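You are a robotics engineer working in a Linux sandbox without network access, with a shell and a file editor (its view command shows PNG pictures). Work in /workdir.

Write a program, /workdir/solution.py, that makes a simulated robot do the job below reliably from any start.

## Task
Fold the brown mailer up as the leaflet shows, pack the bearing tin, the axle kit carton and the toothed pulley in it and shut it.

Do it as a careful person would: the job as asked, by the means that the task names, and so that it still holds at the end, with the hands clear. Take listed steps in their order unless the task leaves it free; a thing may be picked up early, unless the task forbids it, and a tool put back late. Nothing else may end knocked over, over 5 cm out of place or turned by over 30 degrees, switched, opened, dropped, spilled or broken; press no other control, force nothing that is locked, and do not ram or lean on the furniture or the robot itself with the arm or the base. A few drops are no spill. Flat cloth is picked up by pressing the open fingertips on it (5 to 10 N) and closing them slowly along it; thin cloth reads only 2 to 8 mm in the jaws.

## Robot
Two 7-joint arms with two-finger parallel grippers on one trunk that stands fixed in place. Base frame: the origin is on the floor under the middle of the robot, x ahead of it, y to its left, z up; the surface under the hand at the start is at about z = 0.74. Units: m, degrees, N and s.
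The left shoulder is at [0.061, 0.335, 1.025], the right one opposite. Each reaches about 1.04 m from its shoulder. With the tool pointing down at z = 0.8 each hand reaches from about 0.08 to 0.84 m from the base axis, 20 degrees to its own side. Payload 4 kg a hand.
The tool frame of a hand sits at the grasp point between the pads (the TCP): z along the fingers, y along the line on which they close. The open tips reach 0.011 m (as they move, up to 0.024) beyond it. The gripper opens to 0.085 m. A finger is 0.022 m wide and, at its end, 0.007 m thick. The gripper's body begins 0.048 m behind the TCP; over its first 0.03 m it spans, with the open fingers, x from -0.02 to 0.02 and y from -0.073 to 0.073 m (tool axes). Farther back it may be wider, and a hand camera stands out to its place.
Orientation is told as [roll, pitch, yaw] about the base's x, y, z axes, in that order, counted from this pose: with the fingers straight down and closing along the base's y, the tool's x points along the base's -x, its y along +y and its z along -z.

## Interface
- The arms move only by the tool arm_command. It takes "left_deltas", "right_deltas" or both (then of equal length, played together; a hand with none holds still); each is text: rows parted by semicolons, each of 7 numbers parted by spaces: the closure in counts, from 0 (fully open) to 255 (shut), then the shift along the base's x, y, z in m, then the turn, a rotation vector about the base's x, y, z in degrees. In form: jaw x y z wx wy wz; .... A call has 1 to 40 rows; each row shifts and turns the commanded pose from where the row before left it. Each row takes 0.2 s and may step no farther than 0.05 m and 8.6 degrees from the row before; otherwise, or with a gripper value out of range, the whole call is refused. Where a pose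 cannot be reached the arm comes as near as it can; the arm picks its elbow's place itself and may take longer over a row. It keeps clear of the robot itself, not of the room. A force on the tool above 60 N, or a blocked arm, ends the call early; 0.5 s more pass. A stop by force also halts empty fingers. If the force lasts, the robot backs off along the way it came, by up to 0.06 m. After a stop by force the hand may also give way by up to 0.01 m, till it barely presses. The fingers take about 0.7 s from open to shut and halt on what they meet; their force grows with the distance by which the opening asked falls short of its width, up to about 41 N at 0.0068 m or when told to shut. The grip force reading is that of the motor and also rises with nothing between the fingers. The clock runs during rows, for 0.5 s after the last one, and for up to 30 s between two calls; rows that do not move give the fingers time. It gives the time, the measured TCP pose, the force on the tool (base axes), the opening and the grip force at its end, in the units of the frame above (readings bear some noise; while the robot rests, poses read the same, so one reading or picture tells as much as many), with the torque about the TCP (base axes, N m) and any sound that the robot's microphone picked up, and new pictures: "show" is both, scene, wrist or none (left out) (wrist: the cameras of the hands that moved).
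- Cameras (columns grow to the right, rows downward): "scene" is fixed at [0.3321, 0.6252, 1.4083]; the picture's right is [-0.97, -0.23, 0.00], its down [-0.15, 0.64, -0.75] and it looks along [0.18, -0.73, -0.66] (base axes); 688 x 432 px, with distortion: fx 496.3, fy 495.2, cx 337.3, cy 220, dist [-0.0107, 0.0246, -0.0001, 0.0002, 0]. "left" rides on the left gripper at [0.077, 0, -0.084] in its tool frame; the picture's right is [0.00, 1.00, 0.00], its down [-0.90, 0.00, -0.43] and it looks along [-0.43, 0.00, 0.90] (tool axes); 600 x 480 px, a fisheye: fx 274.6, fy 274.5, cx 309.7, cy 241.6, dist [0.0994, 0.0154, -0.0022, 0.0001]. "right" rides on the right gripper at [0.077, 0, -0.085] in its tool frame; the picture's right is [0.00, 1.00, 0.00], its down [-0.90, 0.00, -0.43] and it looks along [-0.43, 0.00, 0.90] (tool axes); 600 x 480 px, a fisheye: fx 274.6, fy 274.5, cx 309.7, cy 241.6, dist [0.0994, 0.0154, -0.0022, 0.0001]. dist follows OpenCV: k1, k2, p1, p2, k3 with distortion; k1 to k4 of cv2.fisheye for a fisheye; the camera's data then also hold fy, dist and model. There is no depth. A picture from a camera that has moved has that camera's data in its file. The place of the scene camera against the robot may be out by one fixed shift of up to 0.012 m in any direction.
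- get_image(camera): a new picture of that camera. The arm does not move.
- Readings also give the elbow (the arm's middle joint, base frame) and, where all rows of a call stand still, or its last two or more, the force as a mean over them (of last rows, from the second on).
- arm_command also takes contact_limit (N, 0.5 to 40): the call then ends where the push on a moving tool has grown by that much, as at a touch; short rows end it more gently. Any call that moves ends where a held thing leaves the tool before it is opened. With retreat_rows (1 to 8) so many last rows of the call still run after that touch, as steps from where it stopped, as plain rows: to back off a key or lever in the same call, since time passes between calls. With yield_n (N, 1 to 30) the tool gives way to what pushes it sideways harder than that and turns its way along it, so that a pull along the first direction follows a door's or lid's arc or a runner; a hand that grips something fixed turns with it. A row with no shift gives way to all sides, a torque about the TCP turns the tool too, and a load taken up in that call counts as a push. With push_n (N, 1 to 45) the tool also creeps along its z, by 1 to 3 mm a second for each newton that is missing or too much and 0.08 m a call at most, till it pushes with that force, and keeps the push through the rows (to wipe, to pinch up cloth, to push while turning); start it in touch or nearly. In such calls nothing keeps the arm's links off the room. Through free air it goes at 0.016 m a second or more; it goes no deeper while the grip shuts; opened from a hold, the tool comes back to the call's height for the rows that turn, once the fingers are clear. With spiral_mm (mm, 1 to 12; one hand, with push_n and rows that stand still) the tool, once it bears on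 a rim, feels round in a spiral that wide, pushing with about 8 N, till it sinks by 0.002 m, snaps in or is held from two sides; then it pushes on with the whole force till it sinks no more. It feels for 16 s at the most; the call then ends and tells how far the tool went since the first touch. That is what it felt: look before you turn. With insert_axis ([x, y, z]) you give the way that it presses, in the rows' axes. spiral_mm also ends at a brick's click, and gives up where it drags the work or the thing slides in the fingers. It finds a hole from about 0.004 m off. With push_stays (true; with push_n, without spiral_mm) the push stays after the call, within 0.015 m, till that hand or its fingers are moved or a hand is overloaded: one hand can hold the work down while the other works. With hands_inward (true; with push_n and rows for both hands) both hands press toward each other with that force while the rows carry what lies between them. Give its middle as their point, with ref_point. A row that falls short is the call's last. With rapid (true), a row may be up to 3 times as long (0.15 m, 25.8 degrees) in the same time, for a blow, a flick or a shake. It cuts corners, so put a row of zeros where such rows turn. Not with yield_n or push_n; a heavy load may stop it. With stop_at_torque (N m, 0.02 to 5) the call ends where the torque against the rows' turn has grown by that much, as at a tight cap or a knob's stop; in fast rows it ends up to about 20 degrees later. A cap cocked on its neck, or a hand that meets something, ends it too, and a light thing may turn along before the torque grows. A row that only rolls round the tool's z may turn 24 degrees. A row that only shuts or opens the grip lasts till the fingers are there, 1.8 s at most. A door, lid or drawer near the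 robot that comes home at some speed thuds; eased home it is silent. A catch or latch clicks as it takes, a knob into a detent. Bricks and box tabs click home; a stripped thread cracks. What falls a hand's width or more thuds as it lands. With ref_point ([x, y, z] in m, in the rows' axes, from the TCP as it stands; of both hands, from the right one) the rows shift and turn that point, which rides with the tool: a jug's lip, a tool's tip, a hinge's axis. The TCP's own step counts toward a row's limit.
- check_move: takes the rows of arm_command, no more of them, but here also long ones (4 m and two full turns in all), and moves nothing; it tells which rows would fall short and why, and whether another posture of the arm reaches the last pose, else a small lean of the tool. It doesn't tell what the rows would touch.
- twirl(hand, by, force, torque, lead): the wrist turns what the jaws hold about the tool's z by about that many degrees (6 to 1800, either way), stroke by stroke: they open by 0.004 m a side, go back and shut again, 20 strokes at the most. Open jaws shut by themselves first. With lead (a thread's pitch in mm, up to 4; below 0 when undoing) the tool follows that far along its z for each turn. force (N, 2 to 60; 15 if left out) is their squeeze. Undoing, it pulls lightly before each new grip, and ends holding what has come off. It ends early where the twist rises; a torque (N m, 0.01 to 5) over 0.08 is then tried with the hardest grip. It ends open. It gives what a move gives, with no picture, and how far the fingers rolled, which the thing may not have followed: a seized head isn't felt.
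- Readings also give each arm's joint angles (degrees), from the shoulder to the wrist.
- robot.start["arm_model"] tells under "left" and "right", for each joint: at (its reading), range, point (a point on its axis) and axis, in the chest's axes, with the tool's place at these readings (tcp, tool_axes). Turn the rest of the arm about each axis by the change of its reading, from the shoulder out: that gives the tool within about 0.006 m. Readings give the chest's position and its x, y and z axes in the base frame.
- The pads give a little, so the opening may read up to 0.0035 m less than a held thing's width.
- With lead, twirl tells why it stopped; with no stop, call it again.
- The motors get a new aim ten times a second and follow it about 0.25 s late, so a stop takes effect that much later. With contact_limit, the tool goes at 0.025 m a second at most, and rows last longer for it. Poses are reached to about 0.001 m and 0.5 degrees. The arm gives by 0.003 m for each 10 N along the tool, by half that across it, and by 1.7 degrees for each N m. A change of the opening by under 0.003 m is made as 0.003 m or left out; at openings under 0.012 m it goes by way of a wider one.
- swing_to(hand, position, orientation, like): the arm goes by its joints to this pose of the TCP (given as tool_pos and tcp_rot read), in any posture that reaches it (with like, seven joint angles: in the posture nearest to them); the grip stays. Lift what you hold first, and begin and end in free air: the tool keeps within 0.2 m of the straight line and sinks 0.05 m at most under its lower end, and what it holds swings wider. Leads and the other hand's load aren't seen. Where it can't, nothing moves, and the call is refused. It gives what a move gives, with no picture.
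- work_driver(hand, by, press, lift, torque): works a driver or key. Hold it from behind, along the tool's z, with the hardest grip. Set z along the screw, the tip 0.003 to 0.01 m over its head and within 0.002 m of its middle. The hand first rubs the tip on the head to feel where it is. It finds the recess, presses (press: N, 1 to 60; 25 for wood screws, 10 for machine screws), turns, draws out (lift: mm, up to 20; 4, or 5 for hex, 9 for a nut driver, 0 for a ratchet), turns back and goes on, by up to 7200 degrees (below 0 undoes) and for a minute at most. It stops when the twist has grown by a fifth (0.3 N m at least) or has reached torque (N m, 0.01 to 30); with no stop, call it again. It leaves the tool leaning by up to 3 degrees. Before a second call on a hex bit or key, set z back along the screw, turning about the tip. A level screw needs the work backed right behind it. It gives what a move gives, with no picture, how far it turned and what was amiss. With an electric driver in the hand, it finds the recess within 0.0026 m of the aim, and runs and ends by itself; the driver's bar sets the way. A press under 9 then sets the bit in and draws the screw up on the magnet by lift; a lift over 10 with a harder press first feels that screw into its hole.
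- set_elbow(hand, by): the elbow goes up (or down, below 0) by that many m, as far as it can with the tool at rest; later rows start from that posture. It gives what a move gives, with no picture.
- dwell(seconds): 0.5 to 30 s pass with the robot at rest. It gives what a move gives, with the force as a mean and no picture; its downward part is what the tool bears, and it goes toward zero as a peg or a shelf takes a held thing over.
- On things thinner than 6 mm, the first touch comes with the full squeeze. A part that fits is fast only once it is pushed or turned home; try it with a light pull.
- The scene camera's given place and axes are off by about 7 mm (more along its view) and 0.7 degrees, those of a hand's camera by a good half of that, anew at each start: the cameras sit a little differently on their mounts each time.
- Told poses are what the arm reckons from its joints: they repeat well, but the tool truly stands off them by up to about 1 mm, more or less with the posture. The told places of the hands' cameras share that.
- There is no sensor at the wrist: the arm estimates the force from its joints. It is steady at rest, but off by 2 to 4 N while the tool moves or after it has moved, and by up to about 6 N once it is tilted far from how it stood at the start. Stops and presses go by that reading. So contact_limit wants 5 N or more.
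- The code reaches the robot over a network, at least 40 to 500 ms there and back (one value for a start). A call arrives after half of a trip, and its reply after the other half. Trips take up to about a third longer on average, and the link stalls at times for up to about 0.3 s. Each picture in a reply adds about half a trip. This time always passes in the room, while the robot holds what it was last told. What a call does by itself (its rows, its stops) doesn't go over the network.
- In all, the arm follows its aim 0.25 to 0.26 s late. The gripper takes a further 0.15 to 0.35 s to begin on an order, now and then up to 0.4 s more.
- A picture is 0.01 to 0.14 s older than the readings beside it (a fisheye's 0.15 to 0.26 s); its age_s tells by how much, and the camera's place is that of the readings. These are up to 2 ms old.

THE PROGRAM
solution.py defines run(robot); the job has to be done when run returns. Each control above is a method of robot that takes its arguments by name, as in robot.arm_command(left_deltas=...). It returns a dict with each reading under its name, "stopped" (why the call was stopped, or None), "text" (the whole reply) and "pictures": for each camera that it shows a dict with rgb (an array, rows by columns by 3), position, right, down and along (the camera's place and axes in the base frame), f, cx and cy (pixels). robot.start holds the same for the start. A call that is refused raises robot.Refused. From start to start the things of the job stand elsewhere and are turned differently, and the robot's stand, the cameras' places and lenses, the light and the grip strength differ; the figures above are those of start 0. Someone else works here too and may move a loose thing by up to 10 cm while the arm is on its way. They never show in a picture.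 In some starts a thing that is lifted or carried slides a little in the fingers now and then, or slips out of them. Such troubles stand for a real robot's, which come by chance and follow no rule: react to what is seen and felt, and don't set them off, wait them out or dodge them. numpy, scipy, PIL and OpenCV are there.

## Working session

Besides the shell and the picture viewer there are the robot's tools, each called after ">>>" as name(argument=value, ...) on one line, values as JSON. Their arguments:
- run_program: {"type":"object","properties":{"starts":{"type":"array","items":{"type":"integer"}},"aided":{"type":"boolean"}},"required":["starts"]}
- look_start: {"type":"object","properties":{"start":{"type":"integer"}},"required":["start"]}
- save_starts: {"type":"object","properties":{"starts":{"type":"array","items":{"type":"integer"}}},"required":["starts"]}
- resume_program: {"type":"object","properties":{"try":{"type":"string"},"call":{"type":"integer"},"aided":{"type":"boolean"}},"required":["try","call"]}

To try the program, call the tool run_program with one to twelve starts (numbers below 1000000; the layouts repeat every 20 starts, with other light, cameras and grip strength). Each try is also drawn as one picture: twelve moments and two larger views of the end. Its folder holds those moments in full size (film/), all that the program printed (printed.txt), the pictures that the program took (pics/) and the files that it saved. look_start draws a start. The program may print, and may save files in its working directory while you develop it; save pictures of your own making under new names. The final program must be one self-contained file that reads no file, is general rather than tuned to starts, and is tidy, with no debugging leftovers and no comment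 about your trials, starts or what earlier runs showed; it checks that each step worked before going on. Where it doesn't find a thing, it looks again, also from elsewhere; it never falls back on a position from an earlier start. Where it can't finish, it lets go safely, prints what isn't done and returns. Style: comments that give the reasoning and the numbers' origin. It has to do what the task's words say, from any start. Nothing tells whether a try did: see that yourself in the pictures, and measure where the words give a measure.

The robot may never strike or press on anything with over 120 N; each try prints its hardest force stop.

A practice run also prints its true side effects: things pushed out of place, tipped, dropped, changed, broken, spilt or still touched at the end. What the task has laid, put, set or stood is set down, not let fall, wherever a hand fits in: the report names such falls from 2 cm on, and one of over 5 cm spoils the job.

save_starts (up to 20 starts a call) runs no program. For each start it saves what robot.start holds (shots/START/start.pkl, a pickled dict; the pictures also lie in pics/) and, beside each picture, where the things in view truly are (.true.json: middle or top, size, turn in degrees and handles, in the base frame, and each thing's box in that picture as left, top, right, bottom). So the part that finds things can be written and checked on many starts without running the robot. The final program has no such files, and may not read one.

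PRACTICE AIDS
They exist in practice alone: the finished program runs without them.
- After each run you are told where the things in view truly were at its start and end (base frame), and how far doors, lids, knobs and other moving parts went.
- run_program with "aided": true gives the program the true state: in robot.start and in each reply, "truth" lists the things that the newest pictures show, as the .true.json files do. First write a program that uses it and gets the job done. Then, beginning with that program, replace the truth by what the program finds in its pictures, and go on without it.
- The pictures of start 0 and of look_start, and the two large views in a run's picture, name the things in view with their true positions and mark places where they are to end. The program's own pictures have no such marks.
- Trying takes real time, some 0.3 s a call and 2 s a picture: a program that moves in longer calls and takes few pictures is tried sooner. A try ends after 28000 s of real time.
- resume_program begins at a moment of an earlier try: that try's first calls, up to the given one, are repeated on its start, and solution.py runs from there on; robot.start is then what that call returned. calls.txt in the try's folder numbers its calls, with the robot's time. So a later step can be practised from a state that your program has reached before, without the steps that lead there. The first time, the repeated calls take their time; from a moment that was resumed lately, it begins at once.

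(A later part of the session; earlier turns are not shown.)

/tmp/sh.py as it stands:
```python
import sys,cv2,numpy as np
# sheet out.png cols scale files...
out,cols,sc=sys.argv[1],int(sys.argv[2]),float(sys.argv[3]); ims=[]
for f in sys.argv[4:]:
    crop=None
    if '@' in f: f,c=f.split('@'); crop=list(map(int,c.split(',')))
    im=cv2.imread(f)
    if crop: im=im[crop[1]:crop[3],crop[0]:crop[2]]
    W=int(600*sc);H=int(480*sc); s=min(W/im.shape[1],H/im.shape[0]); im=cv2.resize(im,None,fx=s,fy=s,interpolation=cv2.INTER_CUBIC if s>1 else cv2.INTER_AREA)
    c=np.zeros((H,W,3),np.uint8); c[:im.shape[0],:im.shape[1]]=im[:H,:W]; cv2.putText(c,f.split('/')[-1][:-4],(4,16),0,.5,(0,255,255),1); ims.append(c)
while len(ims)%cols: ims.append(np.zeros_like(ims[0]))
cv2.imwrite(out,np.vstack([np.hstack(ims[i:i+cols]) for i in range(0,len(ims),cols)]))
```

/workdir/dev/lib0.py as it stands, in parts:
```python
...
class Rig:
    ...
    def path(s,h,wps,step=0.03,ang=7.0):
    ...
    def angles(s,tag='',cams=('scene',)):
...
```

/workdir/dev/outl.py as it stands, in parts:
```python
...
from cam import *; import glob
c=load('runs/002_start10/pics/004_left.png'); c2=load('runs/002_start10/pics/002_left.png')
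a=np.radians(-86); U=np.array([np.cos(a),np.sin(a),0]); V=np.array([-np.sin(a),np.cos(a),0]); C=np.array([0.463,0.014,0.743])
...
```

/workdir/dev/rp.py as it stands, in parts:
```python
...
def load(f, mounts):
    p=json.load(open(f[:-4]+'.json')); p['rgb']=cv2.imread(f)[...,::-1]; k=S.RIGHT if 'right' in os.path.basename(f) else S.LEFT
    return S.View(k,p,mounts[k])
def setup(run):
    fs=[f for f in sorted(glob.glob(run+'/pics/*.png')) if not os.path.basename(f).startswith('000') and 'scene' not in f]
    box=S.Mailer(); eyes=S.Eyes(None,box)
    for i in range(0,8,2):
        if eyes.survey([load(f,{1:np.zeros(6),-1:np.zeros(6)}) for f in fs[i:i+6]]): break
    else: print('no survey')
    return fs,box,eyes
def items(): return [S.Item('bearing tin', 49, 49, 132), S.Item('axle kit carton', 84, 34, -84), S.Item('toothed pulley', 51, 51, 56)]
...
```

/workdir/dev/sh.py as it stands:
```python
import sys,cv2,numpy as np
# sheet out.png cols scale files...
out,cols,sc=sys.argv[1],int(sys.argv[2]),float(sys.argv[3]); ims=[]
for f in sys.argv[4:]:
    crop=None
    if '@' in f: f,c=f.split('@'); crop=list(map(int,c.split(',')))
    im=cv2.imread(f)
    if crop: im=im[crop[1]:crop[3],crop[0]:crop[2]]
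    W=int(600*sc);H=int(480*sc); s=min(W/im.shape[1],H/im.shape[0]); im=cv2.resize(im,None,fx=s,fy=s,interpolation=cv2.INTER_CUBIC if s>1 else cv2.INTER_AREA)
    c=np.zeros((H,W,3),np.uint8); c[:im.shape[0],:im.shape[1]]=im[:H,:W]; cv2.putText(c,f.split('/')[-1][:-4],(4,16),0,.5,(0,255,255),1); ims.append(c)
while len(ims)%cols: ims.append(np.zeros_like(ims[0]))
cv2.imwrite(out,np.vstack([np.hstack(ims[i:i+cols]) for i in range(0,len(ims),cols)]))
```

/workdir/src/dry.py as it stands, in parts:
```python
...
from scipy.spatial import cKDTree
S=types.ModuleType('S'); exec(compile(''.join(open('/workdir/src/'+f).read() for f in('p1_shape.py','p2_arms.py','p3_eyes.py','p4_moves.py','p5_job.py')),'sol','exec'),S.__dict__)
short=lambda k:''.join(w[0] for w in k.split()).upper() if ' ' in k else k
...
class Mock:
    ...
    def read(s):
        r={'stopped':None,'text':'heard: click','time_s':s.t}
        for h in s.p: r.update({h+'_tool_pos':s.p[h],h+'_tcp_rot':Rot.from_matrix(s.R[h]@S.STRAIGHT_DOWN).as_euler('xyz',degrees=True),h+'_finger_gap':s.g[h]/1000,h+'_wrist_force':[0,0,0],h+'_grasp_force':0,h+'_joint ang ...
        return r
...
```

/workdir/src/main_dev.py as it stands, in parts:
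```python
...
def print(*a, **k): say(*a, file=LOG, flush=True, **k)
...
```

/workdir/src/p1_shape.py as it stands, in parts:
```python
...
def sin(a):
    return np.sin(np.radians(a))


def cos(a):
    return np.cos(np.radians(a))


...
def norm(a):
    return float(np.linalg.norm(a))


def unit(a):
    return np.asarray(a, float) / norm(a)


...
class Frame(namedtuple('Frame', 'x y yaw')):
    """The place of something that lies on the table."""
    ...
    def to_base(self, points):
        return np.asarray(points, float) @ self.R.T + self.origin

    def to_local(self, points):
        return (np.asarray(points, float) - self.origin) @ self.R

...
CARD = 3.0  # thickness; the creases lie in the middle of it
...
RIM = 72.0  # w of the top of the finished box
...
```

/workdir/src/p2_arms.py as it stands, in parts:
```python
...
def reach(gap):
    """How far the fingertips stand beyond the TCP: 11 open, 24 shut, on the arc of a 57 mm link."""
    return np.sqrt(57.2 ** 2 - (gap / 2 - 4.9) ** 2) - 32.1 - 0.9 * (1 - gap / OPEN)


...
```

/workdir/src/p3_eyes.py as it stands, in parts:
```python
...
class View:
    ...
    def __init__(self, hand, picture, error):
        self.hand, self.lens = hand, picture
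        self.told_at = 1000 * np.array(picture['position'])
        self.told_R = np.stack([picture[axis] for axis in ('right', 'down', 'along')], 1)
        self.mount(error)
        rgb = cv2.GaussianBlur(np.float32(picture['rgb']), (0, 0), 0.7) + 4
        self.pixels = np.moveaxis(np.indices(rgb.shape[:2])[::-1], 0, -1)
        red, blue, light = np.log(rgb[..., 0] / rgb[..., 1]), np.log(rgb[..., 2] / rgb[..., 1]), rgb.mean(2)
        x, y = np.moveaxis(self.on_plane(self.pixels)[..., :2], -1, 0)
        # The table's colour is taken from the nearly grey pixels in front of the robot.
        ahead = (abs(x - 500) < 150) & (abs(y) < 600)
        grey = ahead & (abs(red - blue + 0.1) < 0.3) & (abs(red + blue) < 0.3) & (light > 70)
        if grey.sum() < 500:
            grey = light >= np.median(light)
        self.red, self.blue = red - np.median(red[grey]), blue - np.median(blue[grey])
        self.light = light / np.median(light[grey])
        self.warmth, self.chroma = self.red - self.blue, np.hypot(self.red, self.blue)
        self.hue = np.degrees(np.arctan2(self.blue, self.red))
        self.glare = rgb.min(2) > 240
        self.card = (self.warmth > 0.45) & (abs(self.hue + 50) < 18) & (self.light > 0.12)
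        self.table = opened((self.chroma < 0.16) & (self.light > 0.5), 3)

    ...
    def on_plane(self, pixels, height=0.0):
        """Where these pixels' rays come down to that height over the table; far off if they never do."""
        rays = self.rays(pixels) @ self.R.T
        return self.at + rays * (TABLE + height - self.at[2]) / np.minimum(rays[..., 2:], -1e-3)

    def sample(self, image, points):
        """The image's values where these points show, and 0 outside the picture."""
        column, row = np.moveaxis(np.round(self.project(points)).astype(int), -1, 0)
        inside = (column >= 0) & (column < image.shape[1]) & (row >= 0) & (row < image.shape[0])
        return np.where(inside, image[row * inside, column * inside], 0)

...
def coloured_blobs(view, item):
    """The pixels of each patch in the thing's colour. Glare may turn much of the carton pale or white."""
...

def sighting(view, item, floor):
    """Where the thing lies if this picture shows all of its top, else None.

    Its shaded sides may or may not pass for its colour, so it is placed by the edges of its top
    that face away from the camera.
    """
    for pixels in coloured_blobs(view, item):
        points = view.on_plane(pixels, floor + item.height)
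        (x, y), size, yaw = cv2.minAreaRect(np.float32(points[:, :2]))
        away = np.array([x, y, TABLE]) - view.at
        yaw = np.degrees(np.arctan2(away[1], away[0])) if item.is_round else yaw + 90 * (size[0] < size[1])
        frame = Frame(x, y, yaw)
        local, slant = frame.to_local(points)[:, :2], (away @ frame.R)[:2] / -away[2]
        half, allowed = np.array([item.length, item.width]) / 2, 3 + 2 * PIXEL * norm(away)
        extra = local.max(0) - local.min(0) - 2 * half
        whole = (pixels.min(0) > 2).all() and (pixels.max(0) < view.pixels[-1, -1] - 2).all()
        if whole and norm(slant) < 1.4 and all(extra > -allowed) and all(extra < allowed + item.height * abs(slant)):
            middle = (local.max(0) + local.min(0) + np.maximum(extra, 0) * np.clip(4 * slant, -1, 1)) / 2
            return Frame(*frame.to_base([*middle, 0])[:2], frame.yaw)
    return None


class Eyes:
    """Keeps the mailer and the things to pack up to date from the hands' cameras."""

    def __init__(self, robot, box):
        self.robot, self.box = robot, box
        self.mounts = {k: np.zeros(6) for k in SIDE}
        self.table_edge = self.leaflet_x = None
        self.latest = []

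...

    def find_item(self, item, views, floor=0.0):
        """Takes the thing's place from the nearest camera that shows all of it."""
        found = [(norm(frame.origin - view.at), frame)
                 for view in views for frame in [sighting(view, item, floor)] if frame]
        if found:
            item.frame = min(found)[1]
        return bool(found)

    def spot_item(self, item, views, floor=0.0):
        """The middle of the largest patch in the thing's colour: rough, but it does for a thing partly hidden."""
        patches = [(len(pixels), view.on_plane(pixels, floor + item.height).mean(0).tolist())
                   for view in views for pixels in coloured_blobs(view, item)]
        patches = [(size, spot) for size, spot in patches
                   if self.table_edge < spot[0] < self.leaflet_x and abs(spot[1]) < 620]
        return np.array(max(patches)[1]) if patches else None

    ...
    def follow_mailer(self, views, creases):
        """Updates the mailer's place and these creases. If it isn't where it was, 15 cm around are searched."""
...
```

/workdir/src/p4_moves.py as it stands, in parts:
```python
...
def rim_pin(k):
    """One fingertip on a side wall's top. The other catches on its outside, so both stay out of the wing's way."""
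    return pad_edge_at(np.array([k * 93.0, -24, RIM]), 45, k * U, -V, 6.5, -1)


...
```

View /tmp/a.png

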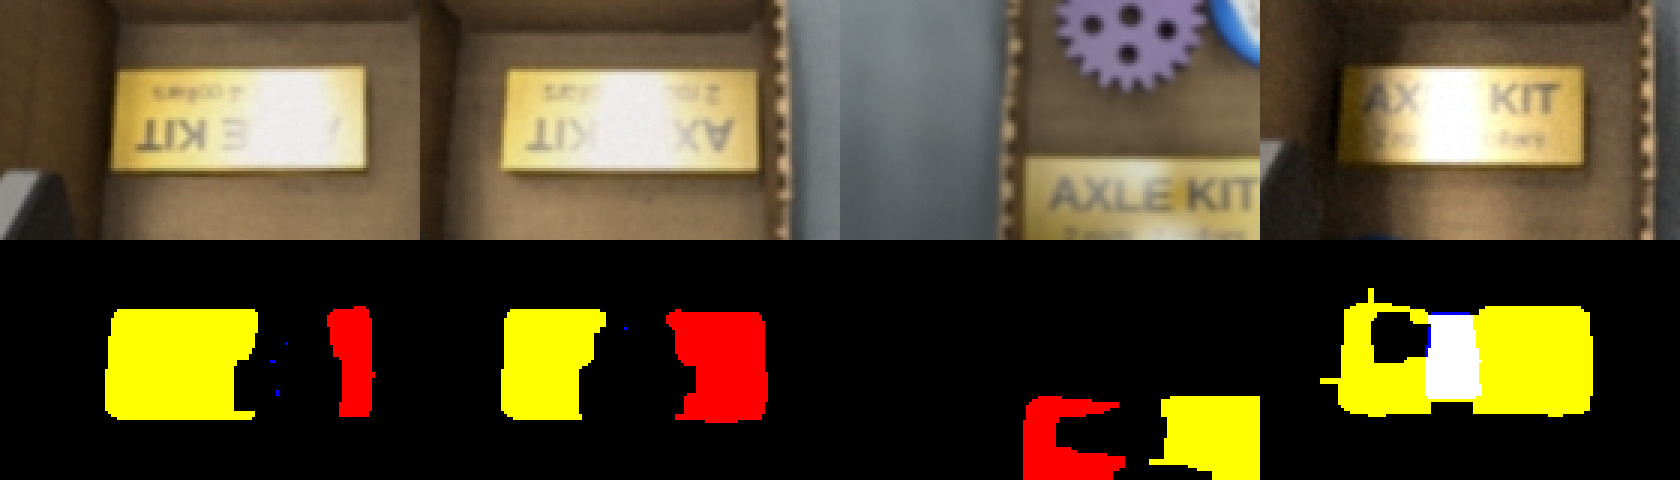

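View /workdir/runs/050_start82/film.png

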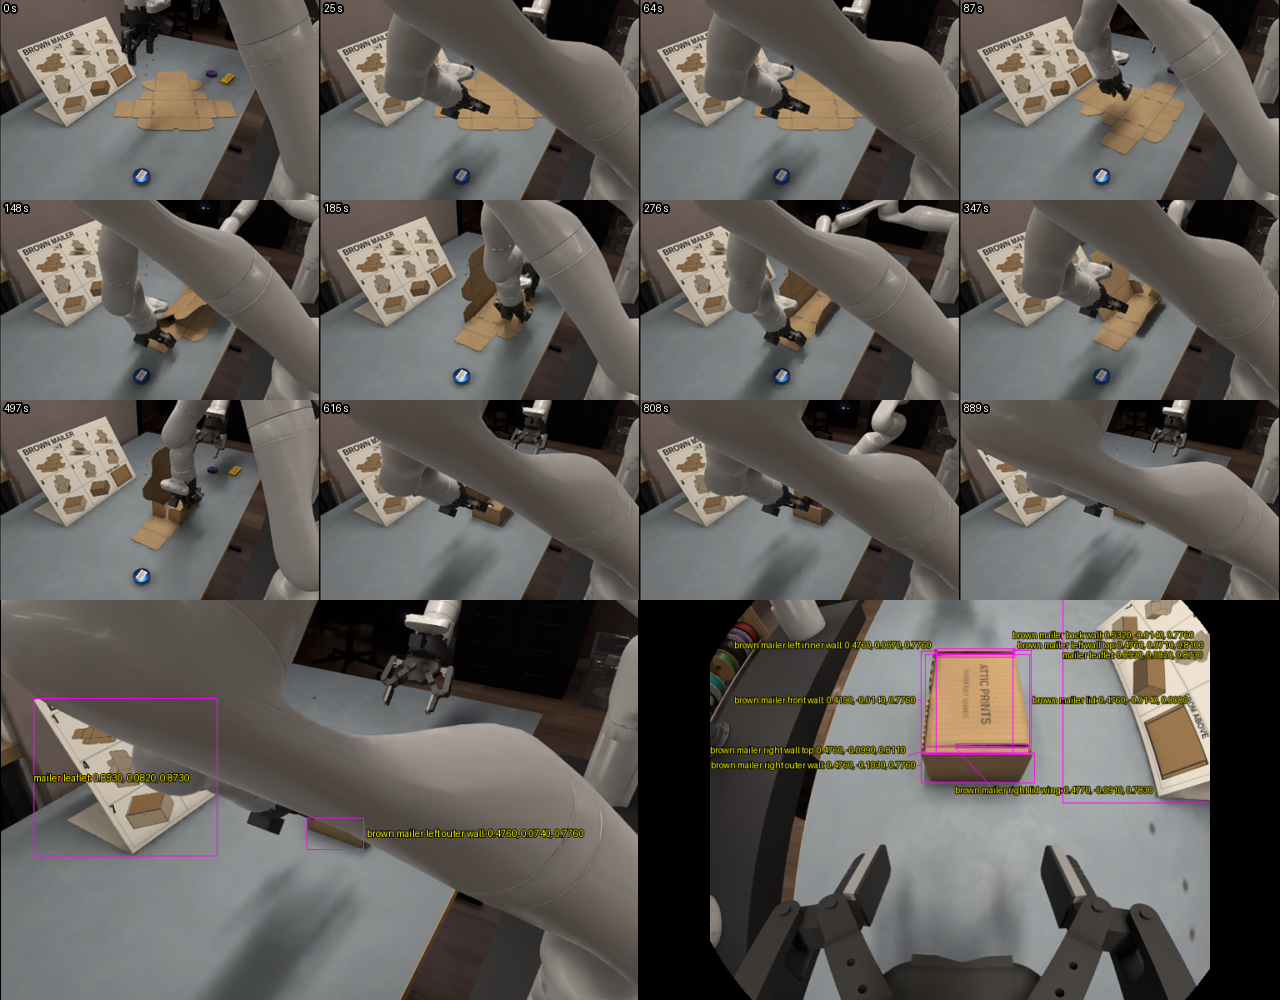

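```bash
cd /workdir; for s in 82 83; do echo $s; grep dwell runs/050_start$s/calls.txt | tr '\n' '|'; echo; ls runs/050_start$s/pics | grep png | sed 's/_right.png/R/;s/_left.png/L/' | tr '\n' ' '; echo; done; sed -n 322,378p runs/050_start83/calls.txt | cut -c1-60 | tr '\n' '|'
```

```text
82
61 148.2 s dwell|91 231.1 s dwell|115 292.0 s dwell|124 324.5 s dwell|142 371.0 s dwell|151 403.2 s dwell|157 422.3 s dwell|180 470.6 s dwell|209 543.9 s dwell|287 713.6 s dwell|302 758.1 s dwell|317 801.6 s dwell|345 878.4 s dwell|347 888.8 s dwell|
000L 000R 000_scene.png 005R 006L 009R 010L 013R 014L 018R 027R 030R 039R 043R 044L 051R 052L 054R 055L 058R 059L 062R 063L 085L 090R 091L 094R 095L 097R 098L 102R 103L 121L 129R 130L 133R 134L 136R 137L 140R 141L 149R 150L 151R 152L 160R 161L 164R 165L 167R 168L 172R 173L 180R 181L 182R 183L 190R 191L 197R 198L 201R 202L 205R 206L 231R 232L 233R 234L 236R 237L 262R 263L 264R 266L 268L 273R 279R 280L 282R 285R 286L 288R 293L 299R 300L 302L 304R 306L 308R 313L 319R 320L 322R 324R 325L 328R 330R 339R 340L 341R 342L 344R 346R 355R 356L 357R 358L 360L 362L 371R 372L 373R 374L 376R 377L 380R 389R 390L 391R 392L 398R 399L 
83
79 199.5 s dwell|109 293.6 s dwell|134 368.0 s dwell|143 403.1 s dwell|161 455.2 s dwell|170 492.6 s dwell|176 513.8 s dwell|199 570.2 s dwell|228 654.0 s dwell|306 851.9 s dwell|321 901.4 s dwell|336 950.7 s dwell|374 1060.4 s dwell|376 1071.3 s dwell|
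000L 000R 000_scene.png 005R 006L 009R 010L 013R 014L 018R 028R 030R 040R 044R 045L 052R 053L 056R 057L 064R 065L 067R 068L 075R 076L 077R 078L 081R 082L 086R 087L 107L 112R 113L 115R 116L 119R 120L 123R 124L 144L 152R 154L 156R 157L 159R 160L 164R 165L 172R 173L 174R 175L 182R 183L 187R 188L 190R 191L 194R 195L 203R 204L 205R 206L 213R 214L 220R 221L 224R 225L 227R 228L 253R 254L 255R 257L 259R 260L 285R 286L 287R 288L 290L 295R 302R 303L 305R 307R 308L 310R 315L 322R 323L 325L 327R 328L 330R 335L 342R 343L 345R 347R 348L 350R 352R 361R 362L 363R 364L 366R 368R 377R 378L 379R 380L 382L 384L 393R 394L 395R 396L 398R 399L 405R 406L 408R 409L 413R 421R 422L 423R 424L 431R 432L 
322 906.3 s arm_command|323 909.8 s arm_command|324 911.9 s arm_command|325 916.6 s arm_command|326 917.1 s get_image|327 917.8 s get_image|328 919.7 s get_image|329 920.4 s get_image|330 926.4 s arm_command|331 926.8 s get_image|332 930.9 s arm_command|333 931.5 s get_image|334 938.4 s arm_command|335 941.7 s arm_command|336 950.7 s dwell|337 955.0 s arm_command|338 957.7 s arm_command|339 959.7 s arm_command|340 964.6 s arm_command|341 965.1 s get_image|342 966.0 s get_image|343 968.5 s get_image|344 969.2 s get_image|345 975.3 s arm_command|346 975.9 s get_image|347 976.6 s get_image|348 979.0 s arm_command|349 980.9 s arm_command|350 983.1 s arm_command|351 987.4 s arm_command|352 989.2 s arm_command|353 989.6 s get_image|354 990.4 s get_image|355 996.5 s arm_command|356 997.0 s get_image|357 997.9 s get_image|358 1000.3 s arm_command|359 1002.2 s arm_command|360 1002.8 s get_image|361 1011.0 s arm_command|362 1017.4 s arm_command|363 1020.1 s arm_command|364 1022.1 s arm_command|365 1024.4 s arm_command|366 1028.0 s arm_command|367 1032.6 s arm_command|368 1033.0 s get_image|369 1033.8 s get_image|370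 1034.7 s get_image|371 1035.4 s get_image|372 1042.5 s arm_command|373 1044.5 s arm_command|374 1060.4 s dwell|375 1065.3 s arm_command|376 1071.3 s dwell|377 1071.8 s get_image|378 1072.5 s get_image|
```

```bash
cd /workdir; P=runs/050_start83/pics; C=@150,20,470,276; python3 dev/sh.py /tmp/a.png 3 0.8 $P/398_right.png$C $P/399_left.png $P/405_right.png$C $P/408_right.png$C $P/409_left.png $P/413_right.png$C; cat runs/049_start68/joints.txt | head -8; grep -h 'hold_down<tuck_in\|half' runs/04[789]*/log.txt
```

```text
327 arm_command hold_down<tuck_in [-43  60 -71 122  30  22 144] [ 317  585 1240] [-2  0 -2] [-50  45 -53 114 -16  42 108] [ 244 -559 1326] [-1  0 -2]
330 arm_command press<hold_down [-41  64 -66 123  34  18 145] [ 337  582 1217] [-1  1  1] [-50  45 -53 114 -16  42 108] [ 244 -559 1326] [ 0 -1 -1]
331 arm_command bear_down<press [-39  64 -64 123  35  15 144] [ 347  573 1214] [-3  7 18] [-50  45 -53 114 -16  42 108] [ 244 -559 1326] [ 0 -1 -1]
333 arm_command tuck_in<shut [-38  64 -64 123  35  15 144] [ 349  571 1213] [-3  8 22] [ 16  44 -34  81  11  74  42] [ 342 -257 1328] [2 0 4]
337 arm_command tuck_in<shut [-38  64 -64 123  35  15 144] [ 350  571 1213] [-4  8 22] [ 27  32 -25 102  28  46  24] [ 261 -236 1383] [-2 -1  2]
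341 arm_command tuck_in<shut [-38  64 -64 123  35  15 144] [ 350  571 1213] [-3  8 22] [ 59  30   3 121  66  26 -27] [ 172 -152 1389] [2 2 1]
345 arm_command tuck_in<shut [-38  64 -64 123  35  15 144] [ 350  570 1213] [-4  8 22] [ 19  38 -34  99  27  51  25] [ 305 -251 1357] [ 1 -1  1]
349 arm_command tuck_in<shut [-38  64 -64 123  35  15 144] [ 350  570 1213] [-3  8 22] [ 20  40 -33 101  28  48  24] [ 312 -243 1350] [1 0 2]
#335 hold_down<tuck_in 0% (473 -5 -92) err 0.3 -0.8 -0.5 
half [-0.3  0.8  3.5] [-5.2  6.3 22.3]
#351 hold_down<tuck_in 0% (466 0 -92) err -0.3 1.3 0.1 
half [3.6 1.9 3.5] [-2.9  6.3 23.1]
#337 hold_down<tuck_in 0% (473 -8 -91) err 0.5 0.2 -0.0 
half [ 1.7 -1.2  2.8] [ 1.3  7.7 20.7]
#328 hold_down<tuck_in 0% (474 -1 -91) err 1.1 0.4 0.2 
half [ 1.5 -0.8  3. ] [-2.8  7.8 21. ]
#385 hold_down<tuck_in 0% (475 -5 -90) err 1.2 -1.0 -0.3 
half [1.5 1.6 2.6] [-2.7 10.4 19.6]
#329 hold_down<tuck_in 0% (443 -3 -89) err 1.2 -0.2 0.5 
half [2.  0.2 3.9] [-1.8  9.7 18.8]
#361 hold_down<tuck_in 0% (448 -9 -94) err 1.2 -0.8 0.3 
#364 hold_down<tuck_in 0% (448 -9 -94) err 1.1 -0.8 0.3 
#375 hold_down<tuck_in 0% (446 -3 -95) err 0.7 0.1 0.5 
half [ 0.2 -0.1  0.6] [-2.6  7.6 15.9]
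#408 hold_down<tuck_in 0% (438 -11 -94) err 1.0 -0.0 -0.3 
half [ 0.9 -0.4  1.7] [-1.   5.9 13.8]
#441 hold_down<tuck_in 0% (431 -18 -95) err 1.1 -0.5 0.4 
half [0.8 0.  1.1] [-4.2  7.  15. ]
#478 hold_down<tuck_in 0% (422 -26 -95) err 1.1 -0.4 0.3 
half [ 0.4 -0.3  0.5] [-1.8  6.4 17.2]
#511 hold_down<tuck_in 0% (413 -36 -93) err 0.7 -0.8 -0.1 
half [2.4 0.2 1.7] [-2.2  6.8 15.7]
#544 hold_down<tuck_in 0% (408 -42 -93) err 0.6 -0.0 0.2 
half [0.1 1.2 2. ] [-2.2  5.8 14. ]
#581 hold_down<tuck_in 0% (402 -50 -93) err 0.2 0.1 0.5 
half [ 0.6 -0.4  3.4] [-0.7  6.7 12.2]
#614 hold_down<tuck_in 0% (395 -57 -92) err 0.7 -0.5 -0.2 
half [-0.1 -0.6  1. ] [-0.5  4.8 16.5]
#647 hold_down<tuck_in 0% (385 -66 -93) err 0.4 -0.6 0.3 
#336 hold_down<tuck_in 0% (474 -4 -90) err 0.0 0.4 -0.2 
half [4.1 1.9 0.1] [-1.1  7.6 20.8]
#337 hold_down<tuck_in 0% (468 -2 -89) err 0.7 1.0 -0.2 
half [1.6 0.1 2.5] [-3.6  8.8 19.6]
#328 hold_down<tuck_in 0% (475 -5 -91) err 1.1 -0.6 -0.1 
half [2.5 2.7 2.5] [ 1.5  6.5 22.5]
#329 hold_down<tuck_in 0% (443 -3 -90) err 1.4 -0.3 0.5 FW=91/90 TF=69/68
half [2.1 0.4 3.7] [-3.4  8.  21.7]
```

View /tmp/a.png

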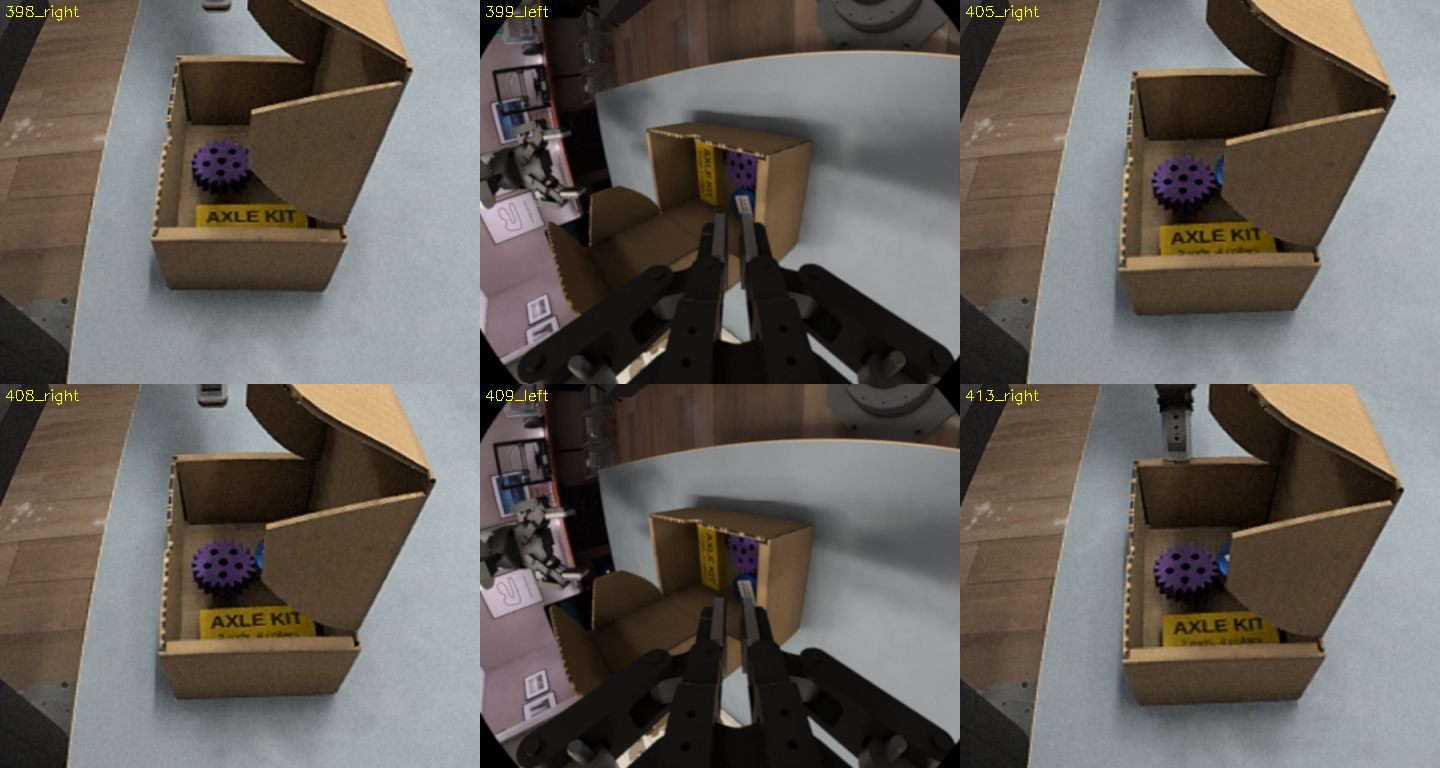

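```bash
cd /workdir; ls runs/049_start68/pics | grep png | tr '\n' ' '; cat > /tmp/p.py <<'P'
import sys; sys.path.insert(0,'/workdir/dev')
from rp import *
run='runs/049_start68/pics/'
fs=sorted(glob.glob(run+'*_left.json'))
box=S.Frame(443-1.4,-3+.3,-90.3)
def cam(f):
    p=json.load(open(f)); return 1000*np.array(p['position']), np.stack([p[a] for a in ('right','down','along')],1)
C=np.stack([[0,1,0],S.unit([-.9,0,-.43]),S.unit([-.43,0,.9])],1)
for f in fs[:6]:
    at,R=cam(f); T=R@C.T; tcp=at-T@np.array([77,0,-84.]); tip=tcp+T[:,2]*S.reach(6.5)
    print(f[-14:], box.to_local(tip), box.to_local(tip+T[:,1]*3.25), box.to_local(tip-T[:,1]*3.25))
print(S.rim_pin(-1).tip)
P
python3 /tmp/p.py
```

```text
372_left.png 373_right.png 374_left.png 376_right.png 377_left.png 380_right.png 382_right.png 383_left.png 384_scene.png 386_right.png 387_left.png 388_scene.png 390_right.png 391_left.png 392_scene.png 394_right.png 395_left.png 396_scene.png 398_right.png 399_left.png 400_scene.png 403_right.png 404_left.png 405_right.png 406_left.png 412_right.png 413_left.png /372_left.json [-191.4  -11.5  140.6] [-191.3  -14.7  140.6] [-191.4   -8.2  140.6]
/374_left.json [-191.4  -11.5  140.6] [-191.3  -14.7  140.6] [-191.4   -8.2  140.6]
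/377_left.json [-95.2 -24.8 112.4] [-97.5 -24.8 110.2] [-92.9 -24.7 114.7]
/383_left.json [-81.8 -22.3  68.1] [-84.1 -22.3  65.7] [-79.5 -22.3  70.4]
/387_left.json [-81.3 -22.3  68. ] [-83.6 -22.3  65.7] [-79.1 -22.3  70.4]
/391_left.json [-81.2 -22.   68. ] [-83.4 -22.   65.7] [-78.9 -22.   70.4]
[-95.3 -24.   69.7]
```

```bash
cd /workdir; cat > /tmp/z.py <<'P'
import sys; sys.path.insert(0,'/workdir/dev')
from rp import *
ims=[]
for s in range(72,84):
    fs=sorted(glob.glob('runs/050_start%d/pics/*_right.png'%s))
    if s==81: f='runs/050_start81/pics/430_right.png'
    else: f=fs[-4]
    im=cv2.imread(f)[30:130,240:370]; im=cv2.resize(np.uint8(255*(im/255.)**0.7),None,fx=3,fy=3,interpolation=cv2.INTER_CUBIC); cv2.putText(im,'%d %s'%(s,f[-13:]),(4,16),0,.5,(0,255,255),1); ims.append(im)
cv2.imwrite('/tmp/a.png',np.vstack([np.hstack(ims[i:i+4]) for i in (0,4,8)]))
P
python3 /tmp/z.py; P=runs/049_start68/pics; python3 dev/sh.py /tmp/b.png 2 1.0 $P/383_left.png@200,150,420,330 $P/384_scene.png@250,150,450,310
```

```text
(no output)
```

View /tmp/a.png

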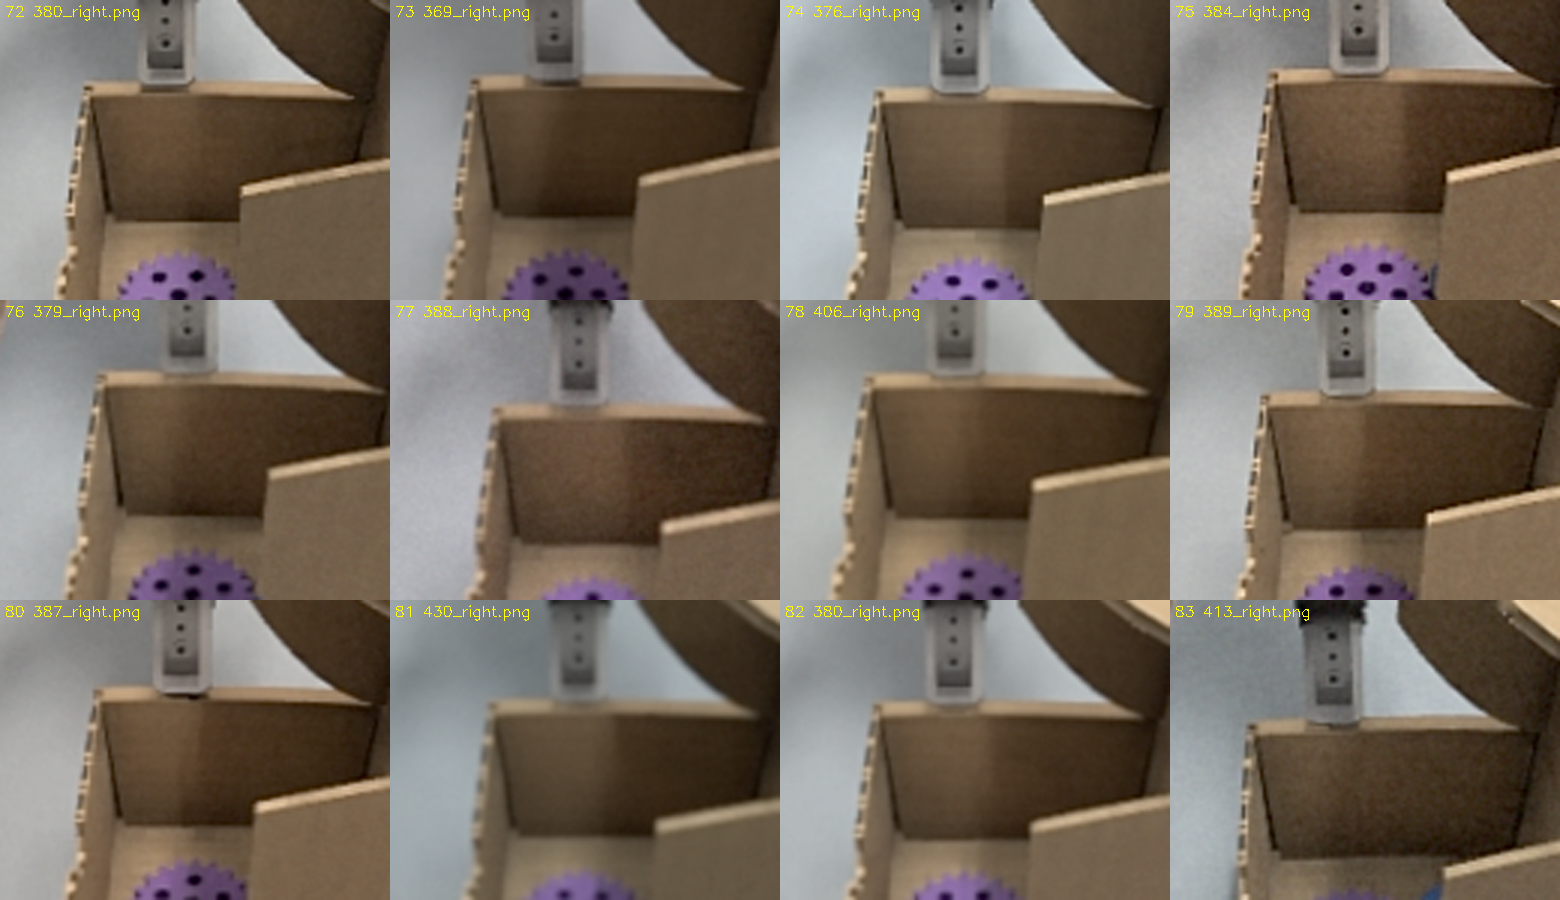

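View /tmp/b.png

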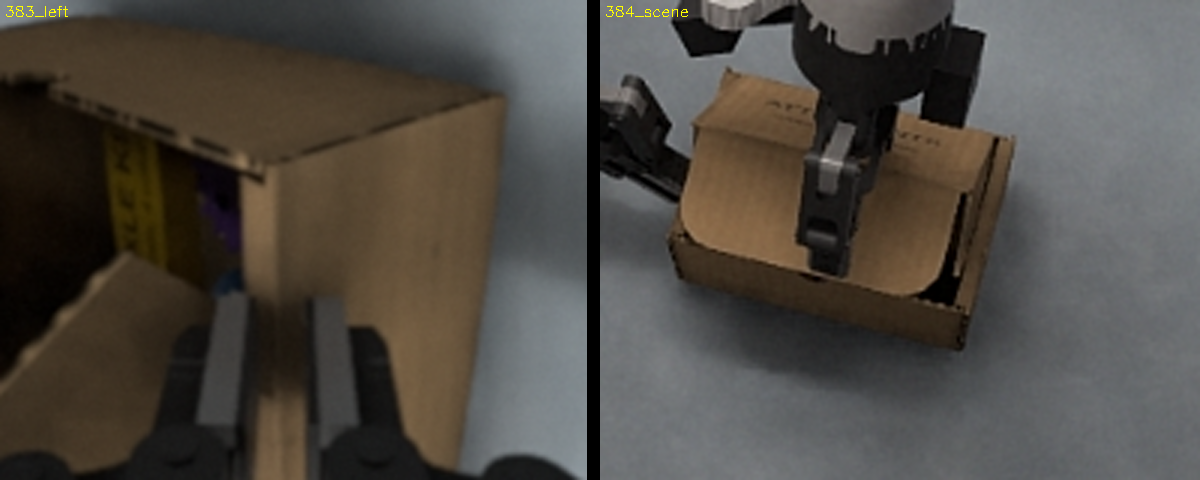

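```bash
cd /workdir/src; mkdir -p keep050; cp p?_*.py keep050/; python3 - <<'P'
p='p4_moves.py'; s=open(p).read()
s=s.replace("k * 93.0, -24, RIM","k * 92.0, -24, RIM"); open(p,'w').write(s)

p='p3_eyes.py'; s=open(p).read()
s=s.replace("self.glare = rgb.min(2) > 240","self.glare = (rgb.min(2) > 225) & (self.light > 1.3)  # a camera's white may clip as low as 230")
old=s[s.index("def sighting("):s.index("class Eyes:")]
new='''def sighting(view, item):
    """Where the thing lies on the table if this picture shows all of its top, else None.

    Its shaded sides may or may not pass for its colour, so it is placed by the edges of its top
    that face away from the camera. Glare may cut its patch in two.
    """
    patches = coloured_blobs(view, item)
    for pixels in patches + [np.vstack(pair) for pair in itertools.combinations(patches[:3], 2)]:
        points = view.on_plane(pixels, item.height)
'''+old[old.index("        (x, y), size, yaw"):]+'''def place_inside(view, item, frame):
    """The (u, v) on the box's floor at which the thing's outline covers most of its colour and least card, else None.

    Glare and the fingers count neither way, so a part that they hide does not shift the result.
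    """
    verdict = -np.int8(view.card & (view.light < 1.1))
    for pixels in coloured_blobs(view, item):
        verdict[pixels[:, 1], pixels[:, 0]] = 1
    floor = np.moveaxis(np.mgrid[-80:81, -56:57, :1], 0, -1)[:, :, 0] + (CARD + item.height) * W
    seen = np.float32(view.sample(verdict, frame.to_base(floor)))
    u, v = np.mgrid[-46:47, -46:47]
    outlines = [np.hypot(u, v) < item.radius] if item.is_round else [
        (abs(u * cos(a) + v * sin(a)) < item.length / 2) & (abs(v * cos(a) - u * sin(a)) < item.width / 2)
        for a in range(0, 180, 6)]
    scores = np.max([cv2.filter2D(seen, -1, np.float32(outline / outline.sum()), borderType=cv2.BORDER_CONSTANT)
                     for outline in outlines], 0)
    # Even with its label and half hidden, a thing shows its colour over a fifth of its outline.
    return floor[scores > scores.max() - 0.01].mean(0)[:2] if scores.max() > 0.2 else None


'''
s=s.replace(old,new)
s=s.replace("def find_item(self, item, views, floor=0.0):","def find_item(self, item, views):").replace('''        found = [(norm(frame.origin - view.at), frame)
                 for view in views for frame in [sighting(view, item, floor)] if frame]''','''        found = [(norm(frame.origin - view.at), frame) for view in views for frame in [sighting(view, item)] if frame]''')
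s=s.replace("def spot_item(self, item, views, floor=0.0):","def spot_item(self, item, views):").replace("view.on_plane(pixels, floor + item.height).mean(0)","view.on_plane(pixels, item.height).mean(0)")
open(p,'w').write(s)
P
cat p1_shape.py p2_arms.py p3_eyes.py > /tmp/eyes.py; cd ..; cat > /tmp/t.py <<'P'
import sys; sys.path.insert(0,'/workdir/dev')
from rp import *
from multiprocessing import Pool
def do(run):
    fs,box,eyes=setup(run); res=[run[5:]]
    box.angles.update({n:90 for n in S.PANELS if 'lid' not in n and 'tuck' not in n and n!='base'})
    box.frame=S.Frame(465,-5,-90)
    for i,f in enumerate(fs):
        p=json.load(open(f[:-4]+'.json'))
        if abs(p['position'][1])<0.07 and p['along'][2]<-0.9 and i>len(fs)*.4:
            ok=eyes.follow_mailer([load(g,eyes.mounts) for g in fs[i-2:i]],[])
            if not ok: continue
            v=load(f,eyes.mounts)
            res.append(os.path.basename(f)[:5]+' '+' '.join('-' if x is None else '%.0f,%.0f'%tuple(x) for it in items() for x in [S.place_inside(v,it,box.frame)]))
    return ' | '.join(res)
with Pool(4) as p:
    for r in p.imap(do,sys.argv[1:]): print(r,flush=True)
P
nproc; SOL=/tmp/eyes.py OMP_NUM_THREADS=1 python3 /tmp/t.py runs/050_start* runs/048_start* runs/043_start* runs/040_start* runs/039_start*
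```

```text
2
050_start72 | 282_r -26,30 - - | 302_l -30,29 38,4 - | 322_r -26,29 42,5 -20,-20
050_start73 | 271_r -24,29 - - | 291_l -27,29 39,4 - | 311_r -24,30 42,6 -19,-20
050_start74 | 278_r -26,31 - - | 298_l -29,28 37,4 - | 318_r -25,31 42,7 -20,-21
050_start75 | 286_r -24,32 - - | 306_l -28,30 38,5 - | 326_r -24,32 43,7 -20,-18
050_start76 | 281_r -24,31 - - | 301_l -27,29 38,2 - | 321_r -24,30 42,6 -20,-18
050_start77 | 291_r -22,30 - - | 311_l -27,29 37,3 - | 330_r -22,30 44,4 -20,-18
050_start78 | 289_r - - - | 309_r -28,31 - - | 329_l -29,29 38,6 - | 349_r -27,32 42,8 -19,-17
050_start79 | 292_r -22,30 - - | 312_l -25,28 37,3 - | 332_r -22,30 42,6 -20,-20
050_start80 | 282_r -26,31 - - | 310_l -28,29 39,5 - | 330_r -26,31 43,7 -20,-18
050_start81 | 301_r -24,32 - - | 321_l -28,28 40,6 - | 335_l -28,28 43,-12 - | 349_l -28,28 42,-14 - | 373_r -24,32 45,-11 -19,-20
050_start82 | 282_r -22,30 - - | 302_l -28,28 36,3 - | 322_r -22,30 45,5 -18,-20
050_start83 | 305_r -25,29 - - | 325_l -28,28 37,2 - | 345_r -25,29 42,4 -20,-20
048_start64 | 274_r - - - | 294_r -27,30 - - | 314_l -31,27 38,2 - | 334_r -28,30 42,5 -20,-18
048_start65 | 280_r -24,30 - - | 300_l -28,28 40,3 - | 320_r -24,30 44,7 -19,-20
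048_start66 | 270_r -25,30 - - | 291_l -27,29 37,3 - | 310_r -24,30 42,6 -20,-18
048_start67 | 334_r -26,32 - - | 354_l -30,30 38,4 - | 374_r -26,31 42,6 -20,-19
048_start68 | 440_r - - - | 473_r - - - | 506_r - - -
048_start69 | 279_r -26,29 - - | 299_l -30,26 36,0 - | 319_r -26,30 42,4 -19,-20
048_start70 | 280_r -22,28 - - | 300_l -27,25 35,4 - | 319_r -22,29 40,8 -20,-20
048_start71 | 269_r -24,30 - - | 289_l -28,28 39,9 - | 309_r -25,31 41,10 -20,-17
043_start56 | 303_r -25,32 - - | 323_l -28,29 36,2 - | 342_r -24,30 42,6 -18,-20
043_start57 | 292_r -25,31 - - | 313_l -29,28 39,4 - | 332_r -25,31 42,6 -20,-20
043_start58 | 291_r -24,30 - - | 311_l -28,28 39,4 - | 330_r -24,32 42,6 -20,-18
043_start59 | 292_r -25,30 - - | 312_l -28,30 38,6 - | 332_r -25,30 43,6 -18,-20
043_start60 | 289_r -24,31 - - | 309_l -28,28 38,1 - | 323_l -28,28 41,-14 - | 338_l -28,28 38,3 - | 357_r -24,31 42,8 -20,-20
043_start61 | 304_r -26,31 - - | 324_l -30,29 38,4 - | 344_r -26,32 42,7 -20,-18
043_start62 | 301_r -25,30 - - | 321_l -29,27 39,3 - | 340_r -26,29 44,5 -19,-20
043_start63 | 310_r -26,30 - - | 330_l -28,28 40,4 - | 350_r -26,30 42,7 -20,-18
040_start48 | 289_r -24,32 - - | 308_l -26,28 39,3 - | 327_r -24,32 43,6 -18,-19
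040_start49 | 299_r -25,31 - - | 318_l -28,29 40,4 - | 337_r -25,32 42,6 -20,-18
040_start50 | 281_r -23,32 - - | 300_l -28,28 37,-0 - | 318_r -22,32 45,4 -18,-22
040_start51 | 268_r -25,31 - - | 287_l -28,29 40,6 - | 306_r -24,31 44,7 -18,-19
040_start52 | 276_r -26,30 - - | 295_l -29,30 40,7 - | 314_r -26,30 42,6 -20,-20
040_start53 | 268_r -26,28 - - | 287_l -29,27 36,4 - | 305_r -26,30 40,6 -21,-18
040_start54 | 274_r -24,30 - - | 293_l -28,28 36,4 - | 312_r -22,32 45,7 -16,-19
040_start55 | 300_r -24,31 - - | 319_l -27,29 38,5 - | 338_r -23,31 43,8 -19,-18
039_start44 | 275_r -26,32 - - | 294_l -30,28 36,4 - | 312_r -26,32 44,6 -20,-18
039_start45 | 279_r -24,31 - - | 298_l -28,28 38,2 - | 317_r -24,31 44,4 -19,-22
039_start46 | 273_r -23,31 - - | 292_l -27,29 36,1 - | 310_r -23,30 43,2 -18,-20
039_start47 | 308_r -25,32 - - | 327_l -28,28 40,0 - | 346_r -26,32 42,5 -19,-22
```

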